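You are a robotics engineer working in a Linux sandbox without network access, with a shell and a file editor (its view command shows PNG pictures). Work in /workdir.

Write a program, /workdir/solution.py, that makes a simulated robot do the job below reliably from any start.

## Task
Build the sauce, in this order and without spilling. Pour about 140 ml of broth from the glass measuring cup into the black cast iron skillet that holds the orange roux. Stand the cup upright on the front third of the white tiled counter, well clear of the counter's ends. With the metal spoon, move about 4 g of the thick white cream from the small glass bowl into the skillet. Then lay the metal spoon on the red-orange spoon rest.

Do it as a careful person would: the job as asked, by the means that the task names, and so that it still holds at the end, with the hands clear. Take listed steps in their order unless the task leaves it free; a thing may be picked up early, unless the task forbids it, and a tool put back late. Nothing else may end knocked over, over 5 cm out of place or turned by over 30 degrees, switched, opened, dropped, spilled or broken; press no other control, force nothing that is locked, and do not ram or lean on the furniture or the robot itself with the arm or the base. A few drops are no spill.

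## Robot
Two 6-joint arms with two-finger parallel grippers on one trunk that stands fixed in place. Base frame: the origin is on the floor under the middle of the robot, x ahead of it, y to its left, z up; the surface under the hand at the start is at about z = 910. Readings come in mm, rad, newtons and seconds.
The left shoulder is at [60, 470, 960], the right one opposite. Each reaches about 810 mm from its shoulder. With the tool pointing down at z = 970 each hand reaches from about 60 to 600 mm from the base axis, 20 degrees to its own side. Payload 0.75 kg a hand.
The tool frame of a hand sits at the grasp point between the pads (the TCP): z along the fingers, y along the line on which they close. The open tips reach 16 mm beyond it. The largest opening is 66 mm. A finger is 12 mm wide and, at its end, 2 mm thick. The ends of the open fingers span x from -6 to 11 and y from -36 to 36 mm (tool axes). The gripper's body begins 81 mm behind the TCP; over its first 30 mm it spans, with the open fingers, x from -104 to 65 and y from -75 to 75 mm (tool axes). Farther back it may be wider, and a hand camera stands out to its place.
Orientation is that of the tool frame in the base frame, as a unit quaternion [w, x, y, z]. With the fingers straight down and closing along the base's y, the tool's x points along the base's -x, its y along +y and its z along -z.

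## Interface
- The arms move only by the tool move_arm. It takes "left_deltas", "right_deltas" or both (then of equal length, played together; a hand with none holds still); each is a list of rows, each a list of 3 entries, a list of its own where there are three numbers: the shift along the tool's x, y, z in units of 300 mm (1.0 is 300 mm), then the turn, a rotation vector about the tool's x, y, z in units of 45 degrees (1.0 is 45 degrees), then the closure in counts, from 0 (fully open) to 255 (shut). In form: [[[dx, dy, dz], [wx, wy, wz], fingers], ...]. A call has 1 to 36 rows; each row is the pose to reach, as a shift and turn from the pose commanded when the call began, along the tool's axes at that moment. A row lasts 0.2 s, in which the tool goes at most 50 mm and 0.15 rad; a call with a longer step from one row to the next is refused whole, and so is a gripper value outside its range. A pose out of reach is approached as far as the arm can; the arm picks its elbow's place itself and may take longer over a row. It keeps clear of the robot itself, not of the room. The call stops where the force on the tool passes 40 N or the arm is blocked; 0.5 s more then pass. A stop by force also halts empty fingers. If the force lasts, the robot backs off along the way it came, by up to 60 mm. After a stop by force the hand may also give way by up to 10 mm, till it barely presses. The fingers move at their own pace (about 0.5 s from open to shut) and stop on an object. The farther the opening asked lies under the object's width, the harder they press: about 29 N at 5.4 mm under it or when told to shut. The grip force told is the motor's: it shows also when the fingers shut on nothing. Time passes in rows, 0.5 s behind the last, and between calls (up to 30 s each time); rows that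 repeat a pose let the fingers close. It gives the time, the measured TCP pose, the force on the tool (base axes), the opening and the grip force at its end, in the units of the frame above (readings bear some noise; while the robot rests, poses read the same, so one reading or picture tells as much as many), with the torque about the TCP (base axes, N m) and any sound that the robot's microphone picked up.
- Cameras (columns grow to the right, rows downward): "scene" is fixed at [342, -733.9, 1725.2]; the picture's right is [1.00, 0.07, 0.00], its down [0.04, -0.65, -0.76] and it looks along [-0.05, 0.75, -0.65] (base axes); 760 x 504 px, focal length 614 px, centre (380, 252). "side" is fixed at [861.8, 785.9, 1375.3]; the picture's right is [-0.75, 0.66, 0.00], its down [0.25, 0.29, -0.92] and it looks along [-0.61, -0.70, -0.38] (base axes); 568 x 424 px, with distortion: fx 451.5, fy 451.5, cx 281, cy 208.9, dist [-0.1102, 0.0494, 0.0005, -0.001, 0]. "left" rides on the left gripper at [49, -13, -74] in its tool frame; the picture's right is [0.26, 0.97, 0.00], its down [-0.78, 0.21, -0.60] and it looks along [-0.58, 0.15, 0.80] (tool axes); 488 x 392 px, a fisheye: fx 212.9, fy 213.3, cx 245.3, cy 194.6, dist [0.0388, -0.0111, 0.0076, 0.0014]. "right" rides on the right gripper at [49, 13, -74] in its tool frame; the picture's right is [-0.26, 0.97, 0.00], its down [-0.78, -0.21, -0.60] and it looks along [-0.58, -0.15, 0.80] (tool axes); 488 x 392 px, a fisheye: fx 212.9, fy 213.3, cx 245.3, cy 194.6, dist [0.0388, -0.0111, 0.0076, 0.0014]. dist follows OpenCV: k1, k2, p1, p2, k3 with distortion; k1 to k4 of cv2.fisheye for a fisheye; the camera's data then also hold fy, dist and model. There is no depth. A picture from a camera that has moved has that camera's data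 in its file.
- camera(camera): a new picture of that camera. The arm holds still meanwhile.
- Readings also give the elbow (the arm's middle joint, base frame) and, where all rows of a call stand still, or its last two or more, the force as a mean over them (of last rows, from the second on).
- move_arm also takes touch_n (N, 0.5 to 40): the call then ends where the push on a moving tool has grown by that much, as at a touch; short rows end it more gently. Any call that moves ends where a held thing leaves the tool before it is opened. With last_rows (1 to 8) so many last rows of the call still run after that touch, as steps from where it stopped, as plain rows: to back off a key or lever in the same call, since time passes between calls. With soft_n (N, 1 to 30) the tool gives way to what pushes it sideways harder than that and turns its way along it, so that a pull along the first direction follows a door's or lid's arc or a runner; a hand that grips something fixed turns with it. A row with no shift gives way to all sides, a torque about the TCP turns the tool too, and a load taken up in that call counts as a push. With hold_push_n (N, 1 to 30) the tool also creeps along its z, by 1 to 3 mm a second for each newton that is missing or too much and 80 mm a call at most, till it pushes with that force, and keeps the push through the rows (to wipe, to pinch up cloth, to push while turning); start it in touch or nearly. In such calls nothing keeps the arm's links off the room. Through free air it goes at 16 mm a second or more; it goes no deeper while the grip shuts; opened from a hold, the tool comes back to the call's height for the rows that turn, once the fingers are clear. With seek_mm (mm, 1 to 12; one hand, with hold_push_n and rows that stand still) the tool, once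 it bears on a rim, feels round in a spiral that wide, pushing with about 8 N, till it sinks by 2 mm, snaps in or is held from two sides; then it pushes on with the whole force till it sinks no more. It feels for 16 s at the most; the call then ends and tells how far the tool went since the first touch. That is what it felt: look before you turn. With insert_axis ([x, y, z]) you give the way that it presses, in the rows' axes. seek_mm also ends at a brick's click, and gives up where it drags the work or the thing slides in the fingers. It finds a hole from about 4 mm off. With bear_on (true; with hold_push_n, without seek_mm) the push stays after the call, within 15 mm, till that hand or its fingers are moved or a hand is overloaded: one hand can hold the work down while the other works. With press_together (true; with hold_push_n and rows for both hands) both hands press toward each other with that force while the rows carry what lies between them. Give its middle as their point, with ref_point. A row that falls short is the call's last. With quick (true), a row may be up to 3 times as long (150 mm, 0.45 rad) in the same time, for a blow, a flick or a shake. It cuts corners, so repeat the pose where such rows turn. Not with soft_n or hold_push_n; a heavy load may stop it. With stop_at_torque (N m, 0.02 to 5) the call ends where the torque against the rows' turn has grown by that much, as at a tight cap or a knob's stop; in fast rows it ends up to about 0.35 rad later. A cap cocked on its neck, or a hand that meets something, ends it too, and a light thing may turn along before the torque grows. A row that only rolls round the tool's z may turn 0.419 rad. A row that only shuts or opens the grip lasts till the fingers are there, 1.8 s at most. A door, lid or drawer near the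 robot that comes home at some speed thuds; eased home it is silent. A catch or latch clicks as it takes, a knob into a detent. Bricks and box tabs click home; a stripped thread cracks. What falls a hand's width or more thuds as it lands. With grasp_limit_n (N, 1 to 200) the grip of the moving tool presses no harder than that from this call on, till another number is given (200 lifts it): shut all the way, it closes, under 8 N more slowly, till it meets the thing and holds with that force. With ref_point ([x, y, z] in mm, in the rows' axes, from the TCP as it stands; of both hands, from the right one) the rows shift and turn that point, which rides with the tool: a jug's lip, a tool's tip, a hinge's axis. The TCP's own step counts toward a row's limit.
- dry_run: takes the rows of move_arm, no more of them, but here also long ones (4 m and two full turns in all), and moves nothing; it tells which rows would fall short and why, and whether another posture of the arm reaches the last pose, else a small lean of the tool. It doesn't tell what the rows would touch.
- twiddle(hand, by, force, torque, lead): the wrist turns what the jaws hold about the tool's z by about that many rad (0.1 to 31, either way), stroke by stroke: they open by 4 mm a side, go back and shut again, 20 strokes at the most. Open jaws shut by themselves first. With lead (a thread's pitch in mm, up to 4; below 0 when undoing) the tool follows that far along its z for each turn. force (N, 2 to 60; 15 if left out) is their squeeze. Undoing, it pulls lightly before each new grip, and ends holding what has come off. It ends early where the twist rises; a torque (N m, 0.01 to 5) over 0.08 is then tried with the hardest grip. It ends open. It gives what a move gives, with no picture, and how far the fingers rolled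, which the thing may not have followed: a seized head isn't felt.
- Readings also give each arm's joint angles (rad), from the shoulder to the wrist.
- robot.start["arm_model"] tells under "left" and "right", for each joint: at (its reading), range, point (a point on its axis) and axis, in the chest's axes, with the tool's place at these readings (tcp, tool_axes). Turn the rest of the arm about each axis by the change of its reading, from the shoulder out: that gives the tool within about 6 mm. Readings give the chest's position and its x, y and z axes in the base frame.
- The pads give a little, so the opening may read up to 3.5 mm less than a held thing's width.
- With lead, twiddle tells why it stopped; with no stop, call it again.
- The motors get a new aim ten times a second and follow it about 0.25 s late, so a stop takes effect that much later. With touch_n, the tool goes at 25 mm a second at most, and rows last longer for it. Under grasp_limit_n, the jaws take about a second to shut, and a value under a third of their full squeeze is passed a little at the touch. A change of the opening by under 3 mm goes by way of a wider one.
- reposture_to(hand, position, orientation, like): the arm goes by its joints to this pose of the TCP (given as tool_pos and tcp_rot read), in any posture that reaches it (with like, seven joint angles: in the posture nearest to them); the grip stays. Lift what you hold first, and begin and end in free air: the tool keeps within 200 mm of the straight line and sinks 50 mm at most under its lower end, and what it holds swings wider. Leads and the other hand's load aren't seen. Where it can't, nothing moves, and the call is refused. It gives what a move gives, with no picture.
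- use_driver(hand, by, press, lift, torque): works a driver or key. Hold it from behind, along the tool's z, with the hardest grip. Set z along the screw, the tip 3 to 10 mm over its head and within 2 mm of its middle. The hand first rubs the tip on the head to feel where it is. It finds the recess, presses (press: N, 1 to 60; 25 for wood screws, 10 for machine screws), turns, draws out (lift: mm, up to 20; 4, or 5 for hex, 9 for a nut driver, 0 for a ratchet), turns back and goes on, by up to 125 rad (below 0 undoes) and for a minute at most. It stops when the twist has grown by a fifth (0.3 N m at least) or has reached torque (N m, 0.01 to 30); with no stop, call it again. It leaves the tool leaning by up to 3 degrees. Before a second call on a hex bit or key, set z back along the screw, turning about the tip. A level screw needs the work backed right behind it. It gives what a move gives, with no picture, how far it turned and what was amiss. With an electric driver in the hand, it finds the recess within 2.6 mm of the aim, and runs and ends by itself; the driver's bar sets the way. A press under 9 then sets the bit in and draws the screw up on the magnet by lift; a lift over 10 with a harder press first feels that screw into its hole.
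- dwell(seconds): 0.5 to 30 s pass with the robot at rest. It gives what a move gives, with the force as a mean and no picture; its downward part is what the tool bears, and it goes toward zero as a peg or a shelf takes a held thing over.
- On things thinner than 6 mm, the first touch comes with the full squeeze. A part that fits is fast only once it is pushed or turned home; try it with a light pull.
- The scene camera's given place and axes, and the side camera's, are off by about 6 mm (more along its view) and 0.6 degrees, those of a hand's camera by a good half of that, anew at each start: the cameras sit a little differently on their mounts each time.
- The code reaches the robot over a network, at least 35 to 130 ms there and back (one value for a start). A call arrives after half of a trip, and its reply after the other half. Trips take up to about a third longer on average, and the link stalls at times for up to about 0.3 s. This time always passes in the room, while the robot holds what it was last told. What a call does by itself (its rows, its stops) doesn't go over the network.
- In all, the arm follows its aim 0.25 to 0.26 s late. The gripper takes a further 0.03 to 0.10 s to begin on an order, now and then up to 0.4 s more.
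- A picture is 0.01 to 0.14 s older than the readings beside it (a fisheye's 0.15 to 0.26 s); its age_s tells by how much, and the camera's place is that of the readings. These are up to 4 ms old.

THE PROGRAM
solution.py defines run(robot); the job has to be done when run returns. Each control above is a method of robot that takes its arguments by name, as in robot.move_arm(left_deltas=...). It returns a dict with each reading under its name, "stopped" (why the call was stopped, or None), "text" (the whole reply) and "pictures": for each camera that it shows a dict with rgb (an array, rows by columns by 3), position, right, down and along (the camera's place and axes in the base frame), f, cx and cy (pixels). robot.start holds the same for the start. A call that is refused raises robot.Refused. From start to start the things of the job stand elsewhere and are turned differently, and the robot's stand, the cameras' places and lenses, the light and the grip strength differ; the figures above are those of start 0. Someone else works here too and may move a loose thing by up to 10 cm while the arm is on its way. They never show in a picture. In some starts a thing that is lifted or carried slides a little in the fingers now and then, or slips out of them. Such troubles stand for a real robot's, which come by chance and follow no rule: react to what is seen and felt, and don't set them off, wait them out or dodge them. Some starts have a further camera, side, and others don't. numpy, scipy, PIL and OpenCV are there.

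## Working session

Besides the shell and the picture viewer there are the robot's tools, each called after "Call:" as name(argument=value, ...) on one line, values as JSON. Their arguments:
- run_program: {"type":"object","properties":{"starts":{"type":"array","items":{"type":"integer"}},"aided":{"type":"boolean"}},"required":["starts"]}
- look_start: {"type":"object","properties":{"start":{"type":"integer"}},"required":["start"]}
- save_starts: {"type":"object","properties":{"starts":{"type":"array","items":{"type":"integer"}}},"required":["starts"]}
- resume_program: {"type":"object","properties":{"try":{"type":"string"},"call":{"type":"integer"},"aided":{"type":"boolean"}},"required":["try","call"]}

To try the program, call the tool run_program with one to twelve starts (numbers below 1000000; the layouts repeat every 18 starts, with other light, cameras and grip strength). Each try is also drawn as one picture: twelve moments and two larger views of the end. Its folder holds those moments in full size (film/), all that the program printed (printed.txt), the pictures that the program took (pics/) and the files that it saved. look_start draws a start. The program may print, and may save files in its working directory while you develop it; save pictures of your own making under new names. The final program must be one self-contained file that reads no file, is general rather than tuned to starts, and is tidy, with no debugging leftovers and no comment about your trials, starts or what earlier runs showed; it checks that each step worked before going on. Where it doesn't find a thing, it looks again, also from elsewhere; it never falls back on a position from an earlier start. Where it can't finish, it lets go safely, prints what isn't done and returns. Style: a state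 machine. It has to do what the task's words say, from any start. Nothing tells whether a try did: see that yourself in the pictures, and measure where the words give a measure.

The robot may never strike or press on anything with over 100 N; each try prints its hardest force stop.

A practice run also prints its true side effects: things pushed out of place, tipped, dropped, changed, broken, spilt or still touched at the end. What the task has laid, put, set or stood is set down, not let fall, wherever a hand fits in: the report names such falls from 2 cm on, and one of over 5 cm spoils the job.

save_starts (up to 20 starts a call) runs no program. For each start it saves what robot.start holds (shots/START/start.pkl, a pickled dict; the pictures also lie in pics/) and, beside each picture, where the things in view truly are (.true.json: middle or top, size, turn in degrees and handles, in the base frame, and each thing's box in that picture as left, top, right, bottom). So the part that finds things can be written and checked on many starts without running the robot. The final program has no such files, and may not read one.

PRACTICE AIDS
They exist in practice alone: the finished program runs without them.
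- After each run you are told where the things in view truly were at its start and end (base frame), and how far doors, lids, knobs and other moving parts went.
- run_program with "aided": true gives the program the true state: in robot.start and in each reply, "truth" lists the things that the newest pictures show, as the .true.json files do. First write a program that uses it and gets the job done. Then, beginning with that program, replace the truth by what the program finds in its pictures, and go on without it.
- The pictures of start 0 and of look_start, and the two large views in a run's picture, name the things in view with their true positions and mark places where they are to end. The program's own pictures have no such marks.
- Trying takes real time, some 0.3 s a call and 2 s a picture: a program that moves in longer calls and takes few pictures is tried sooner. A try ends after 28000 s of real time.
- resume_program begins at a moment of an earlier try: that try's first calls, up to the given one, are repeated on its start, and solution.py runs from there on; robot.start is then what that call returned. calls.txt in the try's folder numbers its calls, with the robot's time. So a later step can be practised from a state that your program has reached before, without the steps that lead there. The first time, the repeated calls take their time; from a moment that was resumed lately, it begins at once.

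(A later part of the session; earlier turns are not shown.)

View /workdir/dev/scenes0.png

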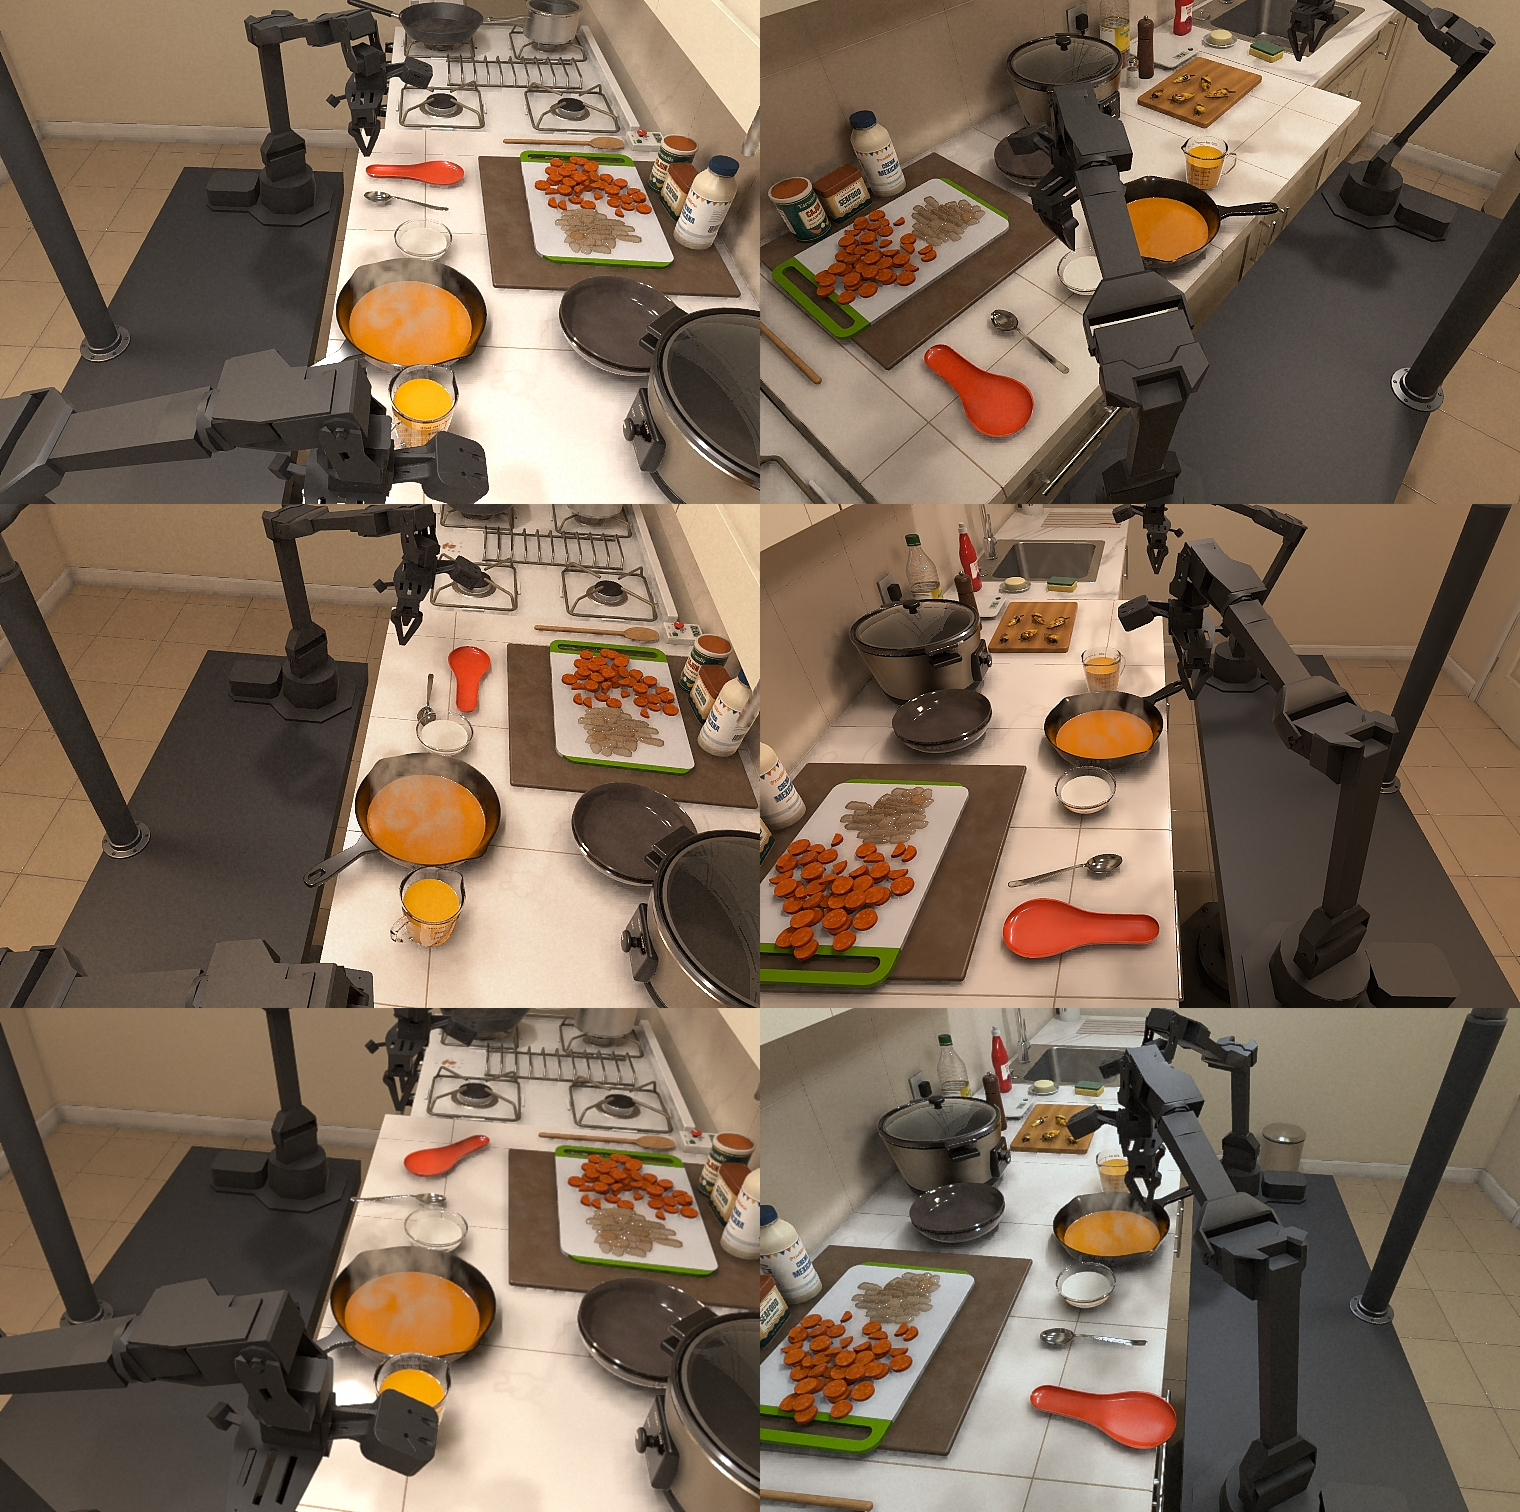

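View /workdir/dev/scenes1.png

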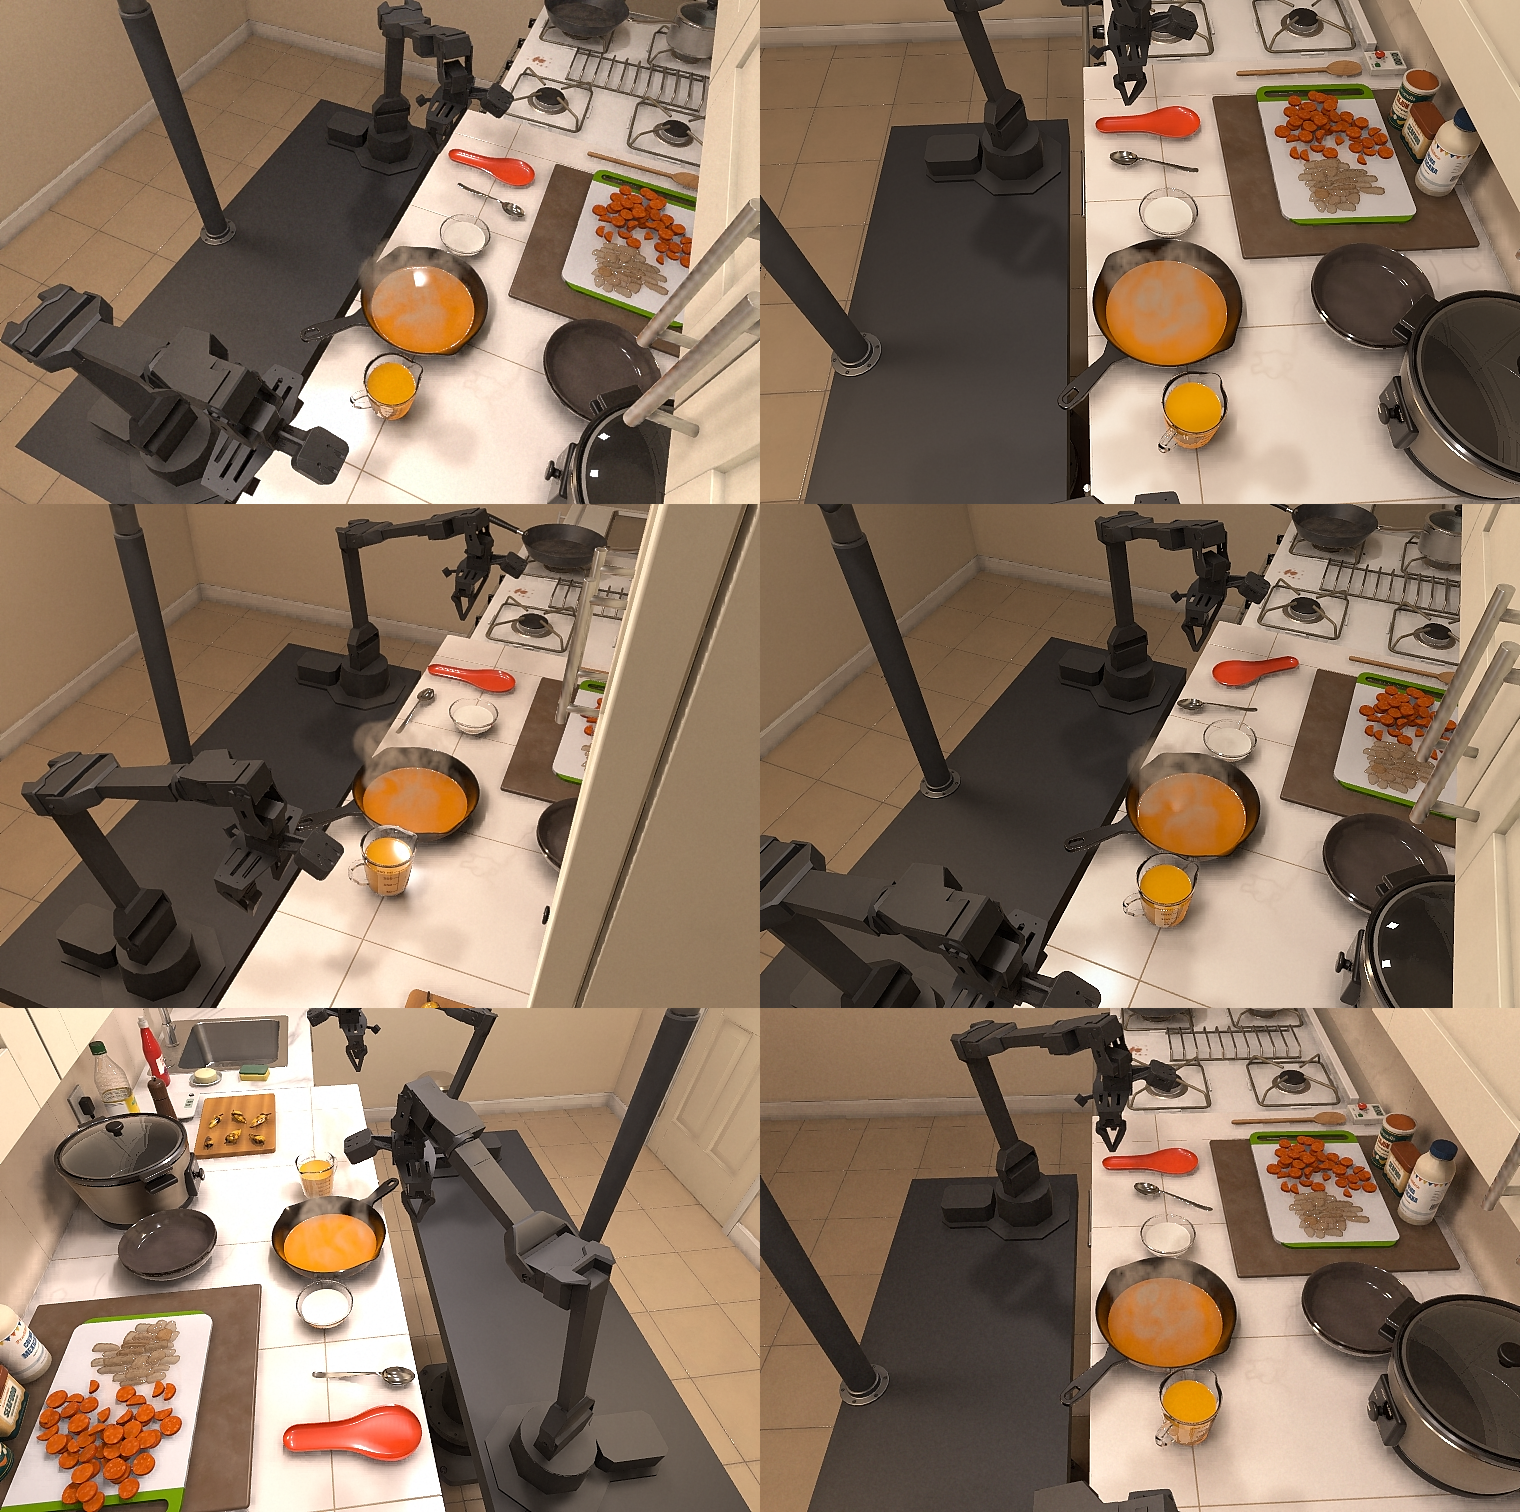

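View /workdir/dev/scenes2.png

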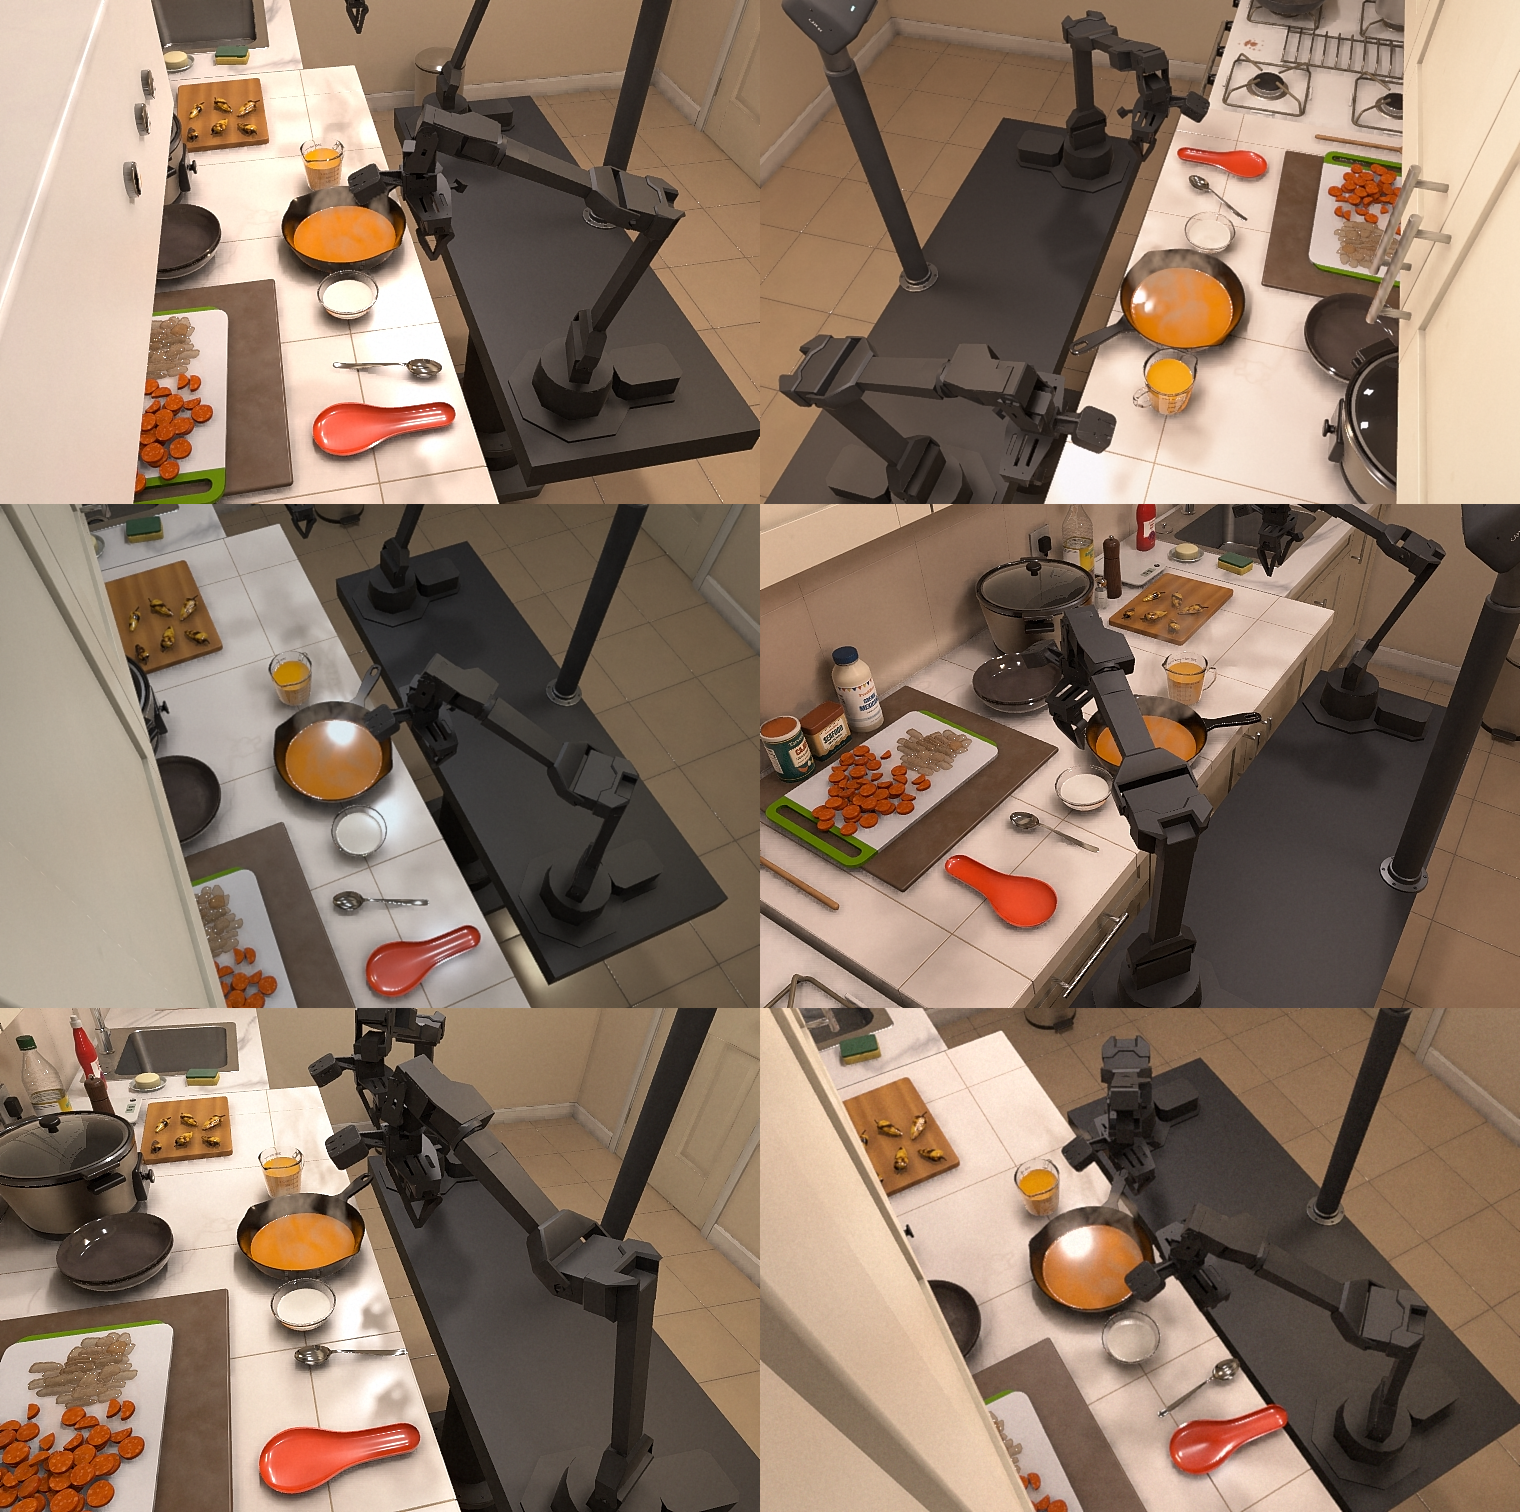

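```bash
cd /workdir; cat > dev/crop.py <<'E'
import json,sys
from PIL import Image
name=sys.argv[1]; out=sys.argv[2]
tiles=[]
for s in range(18):
  for c in ['scene','side','right','left']:
    t=json.load(open(f'shots/{s}/pics/000_{c}.true.json'))['things']
    for th in t:
        if th['name']==name and 'box' in th:
            b=th['box']; im=Image.open(f'shots/{s}/pics/000_{c}.png')
            if b[0]<0 or b[1]<0 or b[2]>im.width or b[3]>im.height: continue
            r=max(b[2]-b[0],b[3]-b[1])/2+6; cx=(b[0]+b[2])/2; cy=(b[1]+b[3])/2
            tiles.append((r,im.crop((int(cx-r),int(cy-r),int(cx+r),int(cy+r))).resize((300,300),Image.LANCZOS)))
tiles.sort(key=lambda t:-t[0])
W=Image.new('RGB',(1500,1200))
for i,(r,t) in enumerate(tiles[:20]): W.paste(t,((i%5)*300,(i//5)*300))
W.save(out)
E
python3 dev/crop.py "measuring cup" dev/cup.png
cat > solution.py <<'E'
import time, os, sys
def run(robot):
    print(os.getcwd(), os.listdir('.'), sys.version, os.cpu_count())
    print([a for a in dir(robot) if not a.startswith('_')])
    print(os.path.exists('/workdir/dev'))
    t=time.time()
    r=robot.move_arm(right_deltas=[[[0,0,0.05],[0,0,0],0]])
    print(time.time()-t, {k:v for k,v in r.items() if k not in('pictures',)}, list(r['pictures']))
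    t=time.time()
    r=robot.camera(camera='right')
    print(time.time()-t, {k:v for k,v in r.items() if k not in('pictures',)}, list(r['pictures']))
    t=time.time()
    r=robot.dry_run(right_deltas=[[[0,0,0.05],[0,0,0],0],[[-3,0,0.05],[0,0,0],0]])
    print(time.time()-t, {k:v for k,v in r.items() if k not in('pictures',)}, list(r['pictures']))
    r=robot.dwell(seconds=1)
    print(time.time()-t, {k:v for k,v in r.items() if k not in('pictures',)}, list(r['pictures']))
E
```

```text
(no output)
```

View /workdir/dev/cup.png

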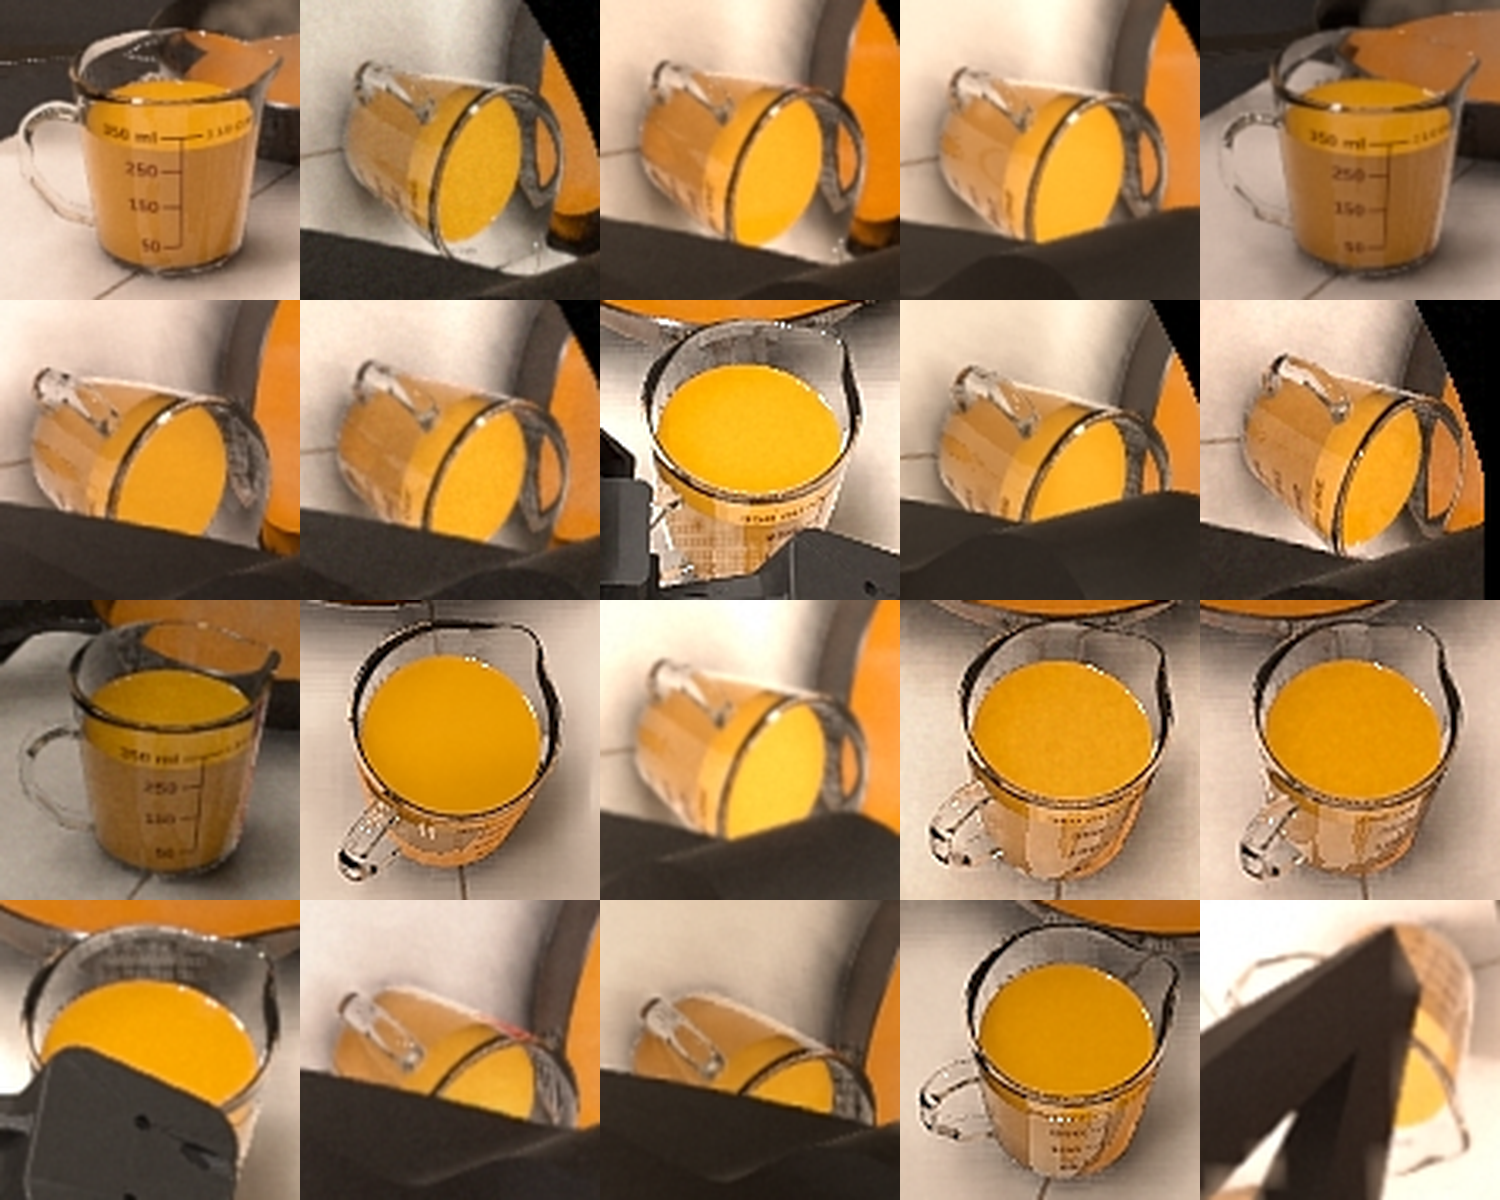

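Call:
run_program(starts=[0], aided=true)

```text
start 0: the program ran to its end; ended at 3 s after 4 calls; force stops 0; side effects: none; picture: runs/002_start0/film.png
truly, at the start (base frame, mm): measuring cup middle [370.0, -210.0, 959.0], turned -135.0 degrees; cast iron skillet middle [315.0, -35.0, 935.0], turned -135.0 degrees; front counter top [350.0, -120.0, 910.0], turned -90.0 degrees; spoon middle [343.0, 369.0, 919.0], turned 171.0 degrees; prep bowl middle [380.0, 210.0, 932.0], turned -90.0 degrees; spoon rest middle [360.0, 485.0, 917.0], turned -90.0 degrees; roasted chilli middle [546.0, -441.0, 938.0], turned -52.0 degrees; roasted chilli middle [543.0, -546.0, 938.0], turned 50.0 degrees; roasted chilli middle [616.0, -461.0, 939.0], turned -110.0 degrees; roasted chilli middle [609.0, -575.0, 938.0], turned 125.0 degrees; wooden board middle [615.0, -565.0, 919.0], turned -89.0 degrees; roasted chilli middle [684.0, -439.0, 936.0], turned -78.0 degrees; roasted chilli middle [678.0, -562.0, 937.0], turned 68.0 degrees
truly, at the end (base frame, mm): measuring cup middle [370.0, -210.0, 959.0], turned -135.0 degrees; cast iron skillet middle [315.0, -35.0, 935.0], turned -135.0 degrees; front counter top [350.0, -120.0, 910.0], turned -90.0 degrees; spoon middle [343.0, 369.0, 919.0], turned 171.0 degrees; prep bowl middle [380.0, 210.0, 932.0], turned -90.0 degrees; spoon rest middle [360.0, 485.0, 917.0], turned -90.0 degrees; roasted chilli middle [546.0, -441.0, 938.0], turned -52.0 degrees; roasted chilli middle [543.0, -546.0, 938.0], turned 50.0 degrees; roasted chilli middle [616.0, -461.0, 939.0], turned -110.0 degrees; roasted chilli middle [609.0, -575.0, 938.0], turned 125.0 degrees; wooden board middle [615.0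, -565.0, 919.0], turned -89.0 degrees; roasted chilli middle [684.0, -439.0, 936.0], turned -78.0 degrees; roasted chilli middle [678.0, -562.0, 937.0], turned 68.0 degrees
-0.049, 0.0, 1.272, 0.002, 1.93, 0.852], 'left_elbow': [88.9, 435.9, 1262.8], 'right_tool_pos': [302.4, -470.0, 1141.9], 'right_tcp_rot': [-0.011, 0.002, 1.0, -0.001], 'right_force': [9.7, -0.6, 9.0], 'right_mean force': [9.89, -1.39, 9.29], 'right_wrist_torque': [0.02, 0.33, 0.07], 'right_width': 66.0, 'right_gripper_force': 0.0, 'right_joint angles': [0.002, -0.337, 0.0, 1.642, -0.002, 1.859, 0.003], 'right_elbow': [16.9, -469.9, 1262.9], 'chest position': [-0.0, 0.1, 960.0], 'chest axes': [[1.0, 0.0, 0.0], [0.0, 1.0, 0.0], [0.0, 0.0, 1.0]], 'truth': [{'name': 'measuring cup', 'centre': [370.0, -210.0, 959.0], 'size': [128.0, 99.0, 97.0], 'yaw': -135.0, 'tilt': 0, 'foot_top_z': [910.0, 1007.0], 'handles': [[329.0, -251.0, 965.0]]}, {'name': 'cast iron skillet', 'centre': [315.0, -35.0, 935.0], 'size': [386.0, 254.0, 50.0], 'yaw': -135.0, 'tilt': 0, 'foot_top_z': [910.0, 960.0], 'handles': [[222.0, -128.0, 951.0]]}, {'name': 'front counter', 'top': [350.0, -120.0, 910.0], 'size': [1240.0, 230.0], 'yaw': -90.0}, {'name': 'spoon', 'centre': [343.0, 369.0, 919.0], 'size': [189.0, 39.0, 18.0], 'yaw': 171.0, 'tilt': 0, 'foot_top_z': [910.0, 928.0], 'handles': [[369.0, 365.0, 918.0]]}, {'name': 'prep bowl', 'centre': [380.0, 210.0, 932.0], 'size': [114.0, 111.0, 44.0], 'yaw': -90.0, 'tilt': 0, 'foot_top_z': [910.0, 954.0]}, {'name': 'spoon rest', 'centre': [360.0, 485.0, 917.0], 'size': [98.0, 230.0, 14.0], 'yaw': -90.0, 'tilt': 0, 'foot_top_z': [910.0, 924.0]}, {'name': 'roasted chilli', 'centre': [546.0, -441.0, 938.0], 'size': [86.0, 32.0, 20.0], 'yaw': -52.0, 'tilt': 6, 'foot_top_z': [925.0, 950.0]},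 {'name': 'roasted chilli', 'centre': [543.0, -546.0, 938.0], 'size': [91.0, 34.0, 22.0], 'yaw': 50.0, 'tilt': 6, 'foot_top_z': [925.0, 952.0]}, {'name': 'roasted chilli', 'centre': [616.0, -461.0, 939.0], 'size': [92.0, 35.0, 22.0], 'yaw': -110.0, 'tilt': 6, 'foot_top_z': [925.0, 952.0]}, {'name': 'roasted chilli', 'centre': [609.0, -575.0, 938.0], 'size': [88.0, 33.0, 21.0], 'yaw': 125.0, 'tilt': 6, 'foot_top_z': [925.0, 951.0]}, {'name': 'wooden board', 'centre': [615.0, -565.0, 919.0], 'size': [340.0, 230.0, 18.0], 'yaw': -89.0, 'tilt': 0, 'foot_top_z': [910.0, 928.0]}, {'name': 'roasted chilli', 'centre': [684.0, -439.0, 936.0], 'size': [77.0, 28.0, 17.0], 'yaw': -78.0, 'tilt': 6, 'foot_top_z': [926.0, 947.0]}, {'name': 'roasted chilli', 'centre': [678.0, -562.0, 937.0], 'size': [78.0, 28.0, 18.0], 'yaw': 68.0, 'tilt': 6, 'foot_top_z': [926.0, 948.0]}]} []
```

```bash
cd /workdir; ls -R runs | head -40; cat runs/002_start0/calls.txt; sed "s/'truth': \[.*\]}/TRUTH/" runs/002_start0/printed.txt | cut -c1-2500
```

```text
runs:
002_start0

runs/002_start0:
calls.txt
film
film.png
pics
printed.txt
solution.py

runs/002_start0/film:
00_0s.png
01_0s.png
02_0s.png
03_0s.png
04_0s.png
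05_0s.png
06_3s.png
07_3s.png
08_3s.png
09_3s.png
10_3s.png
11_3s.png

runs/002_start0/pics:
000_left.json
000_left.png
000_right.json
000_right.png
000_scene.json
000_scene.png
000_side.json
000_side.png
002_right.json
002_right.png
1 0.8 s move_arm
2 1.0 s camera
3 1.1 s dry_run
4 2.8 s dwell
/workdir/runs/002_start0 ['.link', 'solution.py', 'printed.txt', 'pics'] 3.13.15 (main, Aug  5 2026, 12:25:43) [GCC 15.3.0] 2
['Refused', 'start']
True
1.4128046035766602 {'stopped': None, 'text': "time: 0.8\nleft_tool_pos: [273.5, 225.8, 1165.1]\nleft_tcp_rot: [-0.004, 0.0, 1.0, 0.003]\nleft_force: [-3.1, 4.9, -6.1]\nleft_wrist_torque: [-0.34, -0.29, -0.05]\nleft_width: 66.0\nleft_gripper_force: 0.0\nleft_joint angles: [0.852, -0.049, 0.0, 1.272, 0.002, 1.929, 0.852]\nleft_elbow: [88.9, 435.9, 1262.8]\nright_tool_pos: [302.6, -469.9, 1143.2]\nright_tcp_rot: [-0.01, 0.002, 1.0, -0.001]\nright_force: [10.3, -1.3, 9.1]\nright_wrist_torque: [0.0, 0.29, 0.07]\nright_width: 66.0\nright_gripper_force: 0.0\nright_joint angles: [0.002, -0.335, 0.0, 1.637, -0.002, 1.861, 0.003]\nright_elbow: [16.9, -469.9, 1262.9]\nright joints allow a turn about the tool's z of: [2.967, -2.967]\nchest position: [-0.0, 0.1, 960.0]\nchest axes: [[1.0, 0.0, 0.0], [0.0, 1.0, 0.0], [0.0, 0.0, 1.0]]", 'time': 0.8, 'left_tool_pos': [273.5, 225.8, 1165.1], 'left_tcp_rot': [-0.004, 0.0, 1.0, 0.003], 'left_force': [-3.1, 4.9, -6.1], 'left_wrist_torque': [-0.34, -0.29, -0.05], 'left_width': 66.0, 'left_gripper_force': 0.0, 'left_joint angles': [0.852, -0.049, 0.0, 1.272, 0.002, 1.929, 0.852], 'left_elbow': [88.9, 435.9, 1262.8], 'right_tool_pos': [302.6, -469.9, 1143.2], 'right_tcp_rot': [-0.01, 0.002, 1.0, -0.001], 'right_force': [10.3, -1.3, 9.1], 'right_wrist_torque': [0.0, 0.29, 0.07], 'right_width': 66.0, 'right_gripper_force':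 0.0, 'right_joint angles': [0.002, -0.335, 0.0, 1.637, -0.002, 1.861, 0.003], 'right_elbow': [16.9, -469.9, 1262.9], "right joints allow a turn about the tool's z of": [2.967, -2.967], 'chest position': [-0.0, 0.1, 960.0], 'chest axes': [[1.0, 0.0, 0.0], [0.0, 1.0, 0.0], [0.0, 0.0, 1.0]], TRUTH []
2.9314284324645996 {'stopped': None, 'text': 'taken', 'taken': '', TRUTH ['right']
0.48879361152648926 {'stopped': None, 'text': 'right hand would fall short: row 2 (row 2: joint 5 at its end (1 is at the shoulder); short by 658.0 mm and 0.0 rad; no clear posture reaches the last pose from here)', 'right hand would fall short': 'row 2 (row 2: joint 5 at its end (1 is at the shoulder); short by 658.0 mm and 0.0 rad; no clear posture reaches the last pose from here)', TRUTH []
2.2247560024261475 {'stopped': None, 'text': 'time: 2.8\nleft_tool_pos: [273.5, 225.8, 1165.2]\nleft_tcp_rot: [-0.004, 0.0, 1.0, 0.003]\nleft_force: [-2.4, 3.3, -4.3]\nleft_mean force: [-2.75, 4.07, -5.6]\nleft_wrist_torque: [-0.32, -0.24, 0.0]\nleft_width: 66.0\nleft_gripper_force: 0.0\nleft_joint angles: [0.852, -0.049, 0.0, 1.272, 0.002, 1.93, 0.852]\nleft_elbow: [88.9, 435.9, 1262.8]\nright_tool_pos: [302.4, -470.0, 1141.9]\nright_tcp_rot: [-0.011, 0.002, 1.0, -0.001]\nright_force: [9.7, -0.6, 9.0]\nright_mean force: [9.89, -1.39, 9.29]\nright_wrist_torque: [0.02, 0.33, 0.07]\nright_width: 66.0\nright_gripper_force: 0.0\nright_joint angles: [0.002, -0.337, 0.0, 1.642, -0.002, 1.859, 0.003]\nright_elbow: [16.9, -469.9, 1262.9]\nchest position: [-0.0, 0.1, 960.0]\nchest axes: [[1.0, 0.0, 0.0], [0.0, 1.0, 0.0], [0.0, 0.0, 1.0]]', 'time': 2.8, 'left_tool_pos': [273.5, 225.8, 1165.2], 'left_tcp_rot': [-0.004, 0.0, 1.0, 0.003], 'left_force': [-2.4, 3.3, -4.3], 'left_mean force': [-2.75, 4.07, -5.6], 'left_wrist_torque':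 [-0.32, -0.24, 0.0], 'left_width': 66.0, 'left_gripper_force': 0.0, 'left_joint angles': [0.852, -0.049, 0.0, 1.272, 0.002, 1.93, 0.852], 'left_elbow': [88.9, 435.9, 1262.8], 'right_tool_pos': [302.4, -470.0, 1141.9], 'right_tcp_rot': [-0.011, 0.002, 1.0, -0.001], 'right_force': [9.7, -0.6, 9.0], 'right_mean force': [9.89, -1.39, 9.29], 'right_wrist_torque': [0.02, 0.33, 0.07], 'right_width': 66.0, 'right_gripper_force': 0.0, 'right_joint angles': [0.002, -0.337, 0.0, 1.642, -0.002, 1.859, 0.003], 'right_elbow': [16.9, -469.9, 1262.9], 'chest position': [-0.0, 0.1, 960.0], 'chest axes': [[1.0, 0.0, 0.0], [0.0, 1.0, 0.0], [0.0, 0.0, 1.0]], TRUTH []
```

```bash
cd /workdir; cat > dev/lib.py <<'E'
import numpy as np, pickle, os, json, cv2
from scipy.spatial.transform import Rotation as Rot
def quat_R(q): return Rot.from_quat([q[1],q[2],q[3],q[0]]).as_matrix()
def R_quat(R):
    q=Rot.from_matrix(R).as_quat(); return [float(q[3]),float(q[0]),float(q[1]),float(q[2])]
def rv(v): return Rot.from_rotvec(np.asarray(v,float)).as_matrix()
def logR(R): return Rot.from_matrix(R).as_rotvec()
def toolR(yaw,pitch=90,roll=0):
    y,p=np.radians([yaw,pitch])
    z=np.array([np.cos(y)*np.cos(p),np.sin(y)*np.cos(p),-np.sin(p)]); yy=np.array([-np.sin(y),np.cos(y),0])
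    return np.column_stack([np.cross(yy,z),yy,z])@rv([0,0,np.radians(roll)])
class Cam:
    def __init__(s,p):
        s.rgb=p.get('rgb'); s.pos=np.array(p['position'],float)
        R=np.column_stack([p['right'],p['down'],p['along']]).astype(float)
        u,_,v=np.linalg.svd(R); s.R=u@v
        s.f=np.array([p['f'],p.get('fy',p['f'])]); s.c=np.array([p['cx'],p['cy']]); s.model=p.get('model'); s.d=np.array(p.get('dist',[0]*5),float)
    def proj_c(s,X):
        X=np.asarray(X,float)
        if s.model=='fisheye':
            r=np.hypot(X[...,0],X[...,1])+1e-9; t=np.arctan2(r,X[...,2]); t2=t*t; k=s.d
            td=t*(1+t2*(k[0]+t2*(k[1]+t2*(k[2]+t2*k[3]))))
            return X[...,:2]*(td/r)[...,None]*s.f+s.c
        x=X[...,0]/X[...,2]; y=X[...,1]/X[...,2]; r2=x*x+y*y; k=s.d
        g=1+r2*(k[0]+r2*(k[1]+r2*k[4]))
        return np.stack([x*g+2*k[2]*x*y+k[3]*(r2+2*x*x),y*g+k[2]*(r2+2*y*y)+2*k[3]*x*y],-1)*s.f+s.c
    def proj(s,P): return s.proj_c((np.asarray(P,float)-s.pos)@s.R)
    def ray_c(s,uv):
        m=(np.asarray(uv,float)-s.c)/s.f; k=s.d
        if s.model=='fisheye':
            td=np.linalg.norm(m,axis=-1)+1e-9; t=td.copy()
            for _ in range(8):
                t2=t*t; t=td/(1+t2*(k[0]+t2*(k[1]+t2*(k[2]+t2*k[3]))))
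            return np.concatenate([m*(np.sin(t)/td)[...,None],np.cos(t)[...,None]],-1)
        x=m.copy()
        for _ in range(8):
            r2=(x*x).sum(-1,keepdims=True); x=m/(1+r2*(k[0]+r2*(k[1]+r2*k[4])))
        d=np.concatenate([x,np.ones(x.shape[:-1]+(1,))],-1); return d/np.linalg.norm(d,axis=-1,keepdims=True)
    def ray(s,uv): return s.ray_c(uv)@s.R.T
    def on_z(s,uv,z):
        d=s.ray(uv); return s.pos+d*((z-s.pos[2])/d[...,2])[...,None]
class Arm:
    def __init__(s,robot,side,log):
        s.robot=robot; s.side=side; s.log=log; s.r=robot.start; s.grip=0; s.sync()
    def sync(s): s.p,s.R=s.pose()
    def pose(s): return np.array(s.r[s.side+'_tool_pos']),quat_R(s.r[s.side+'_tcp_rot'])
    def path(s,poses,grip=None,**kw):
        if grip is not None: s.grip=grip
        for i in range(0,len(poses),36):
            ch=poses[i:i+36]
            rows=[[(s.R.T@(p-s.p)/300).tolist(),(logR(s.R.T@R)/(np.pi/4)).tolist(),s.grip] for p,R in ch]
            s.r=s.robot.move_arm(**{s.side+'_deltas':rows},**kw)
            s.p,s.R=ch[-1]
            p,R=s.pose()
            print(f"t={s.r['time']} {s.side} cmd {np.round(s.p,1)} err {np.round(p-s.p,1)} rot {np.round(np.degrees(logR(R@s.R.T)),1)} F {s.r[s.side+'_force']} T {s.r[s.side+'_wrist_torque']} w {s.r[s.side+'_width']} g {s.r[s.side+'_gripper_force']} q {s.r[s.side+'_joint angles']} {s.r['stopped'] or ''}")
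            extra=[l for l in s.r['text'].split('\n') if not l.startswith(('time','left_','right_','chest','left joints','right joints'))]
            if extra: print('   ',extra)
            s.log.append(dict(kind='move',side=s.side,cmd=(s.p.copy(),s.R.copy()),r={k:v for k,v in s.r.items() if k!='pictures'}))
            if s.r['stopped']: s.sync(); return False
        return True
    def go(s,p=None,R=None,grip=None,step=35,turn=0.12,hold=1,**kw):
        p=s.p if p is None else np.array(p,float); R=s.R if R is None else R
        w=logR(s.R.T@R); n=int(max(1,np.ceil(np.linalg.norm(p-s.p)/step),np.ceil(np.linalg.norm(w)/turn)))
        return s.path([(s.p+(p-s.p)*k/n,s.R@rv(w*k/n)) for k in range(1,n+1)]+[(p,R)]*hold,grip,**kw)
    def snap(s,cam=None,tag=''):
        cam=cam or s.side
        r=s.robot.camera(camera=cam)
        s.log.append(dict(kind='pic',side=s.side,cam=cam,tag=tag,pic=r['pictures'][cam],truth=r.get('truth'),cmd=(s.p.copy(),s.R.copy()),r={k:v for k,v in s.r.items() if k!='pictures'}))
        return r
def thing(r,name): return next(t for t in r['truth'] if t['name']==name)
def show(t): 
    for x in t:
        if x['name'] in('measuring cup','spoon','prep bowl','spoon rest'): print('     ',x)
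E
cat > dev/mont.py <<'E'
import sys,glob
from PIL import Image, ImageDraw
def mont(files,out,cols=4,scale=1.0,crop=None):
    ims=[Image.open(f).convert('RGB') for f in files]
    if crop: ims=[i.crop(crop) for i in ims]
    w=int(ims[0].width*scale); h=int(ims[0].height*scale)
    W=Image.new('RGB',(w*cols,h*((len(ims)+cols-1)//cols)))
    for k,(f,i) in enumerate(zip(files,ims)):
        i=i.resize((w,h),Image.LANCZOS); ImageDraw.Draw(i).text((3,3),f.split('/')[-1],fill=(0,255,0)); W.paste(i,((k%cols)*w,(k//cols)*h))
    W.save(out)
if __name__=='__main__':
    mont(sys.argv[4:],sys.argv[1],int(sys.argv[2]),float(sys.argv[3]))
E
cat > solution.py <<'E'
import sys; sys.path.insert(0,'/workdir/dev')
from lib import *
def run(robot):
    log=[]
    try:
        R=Arm(robot,'right',log); L=Arm(robot,'left',log)
        h=np.array(thing(robot.start,'measuring cup')['handles'][0])
        c=h+np.array([46,46,0])
        def view(a,target,yaw,pitch,d,roll=0):
            Rm=toolR(yaw,pitch,roll)
            # the camera's axis through the target
            off=np.array([49,13 if a.side=='right' else -13,-74.]); ax=np.array([-.2,0,.98])
            p=np.array(target)-Rm@(off+ax*d)
            a.go(p,Rm,hold=2); a.snap()
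        for yaw,pitch,d in [(0,90,260),(45,90,260),(45,90,200),(90,90,200),(45,70,220),(45,50,220),(45,35,220),(45,25,220),(20,30,200),(0,35,200),(0,60,200),(-20,75,200),(75,60,200),(75,35,200),(45,90,280)]:
            view(R,c,yaw,pitch,d)
        R.go([300,-470,1160],toolR(0))
        b=thing(robot.start,'prep bowl')['centre']; s=thing(robot.start,'spoon')['centre']; t=thing(robot.start,'spoon rest')['centre']
        for tg,yaw,pitch,d in [(b,0,90,260),(b,-45,90,160),(b,-45,55,170),(b,-45,35,190),(s,0,90,260),(s,-9,90,150),(s,81,90,150),(s,-99,90,150),(s,-99,55,160),(s,-9,50,170),(t,0,90,200),(t,-60,90,200),(t,0,50,200)]:
            view(L,tg,yaw,pitch,d)
    finally:
        pickle.dump(log,open('log.pkl','wb'))
E
```

```text
(no output)
```

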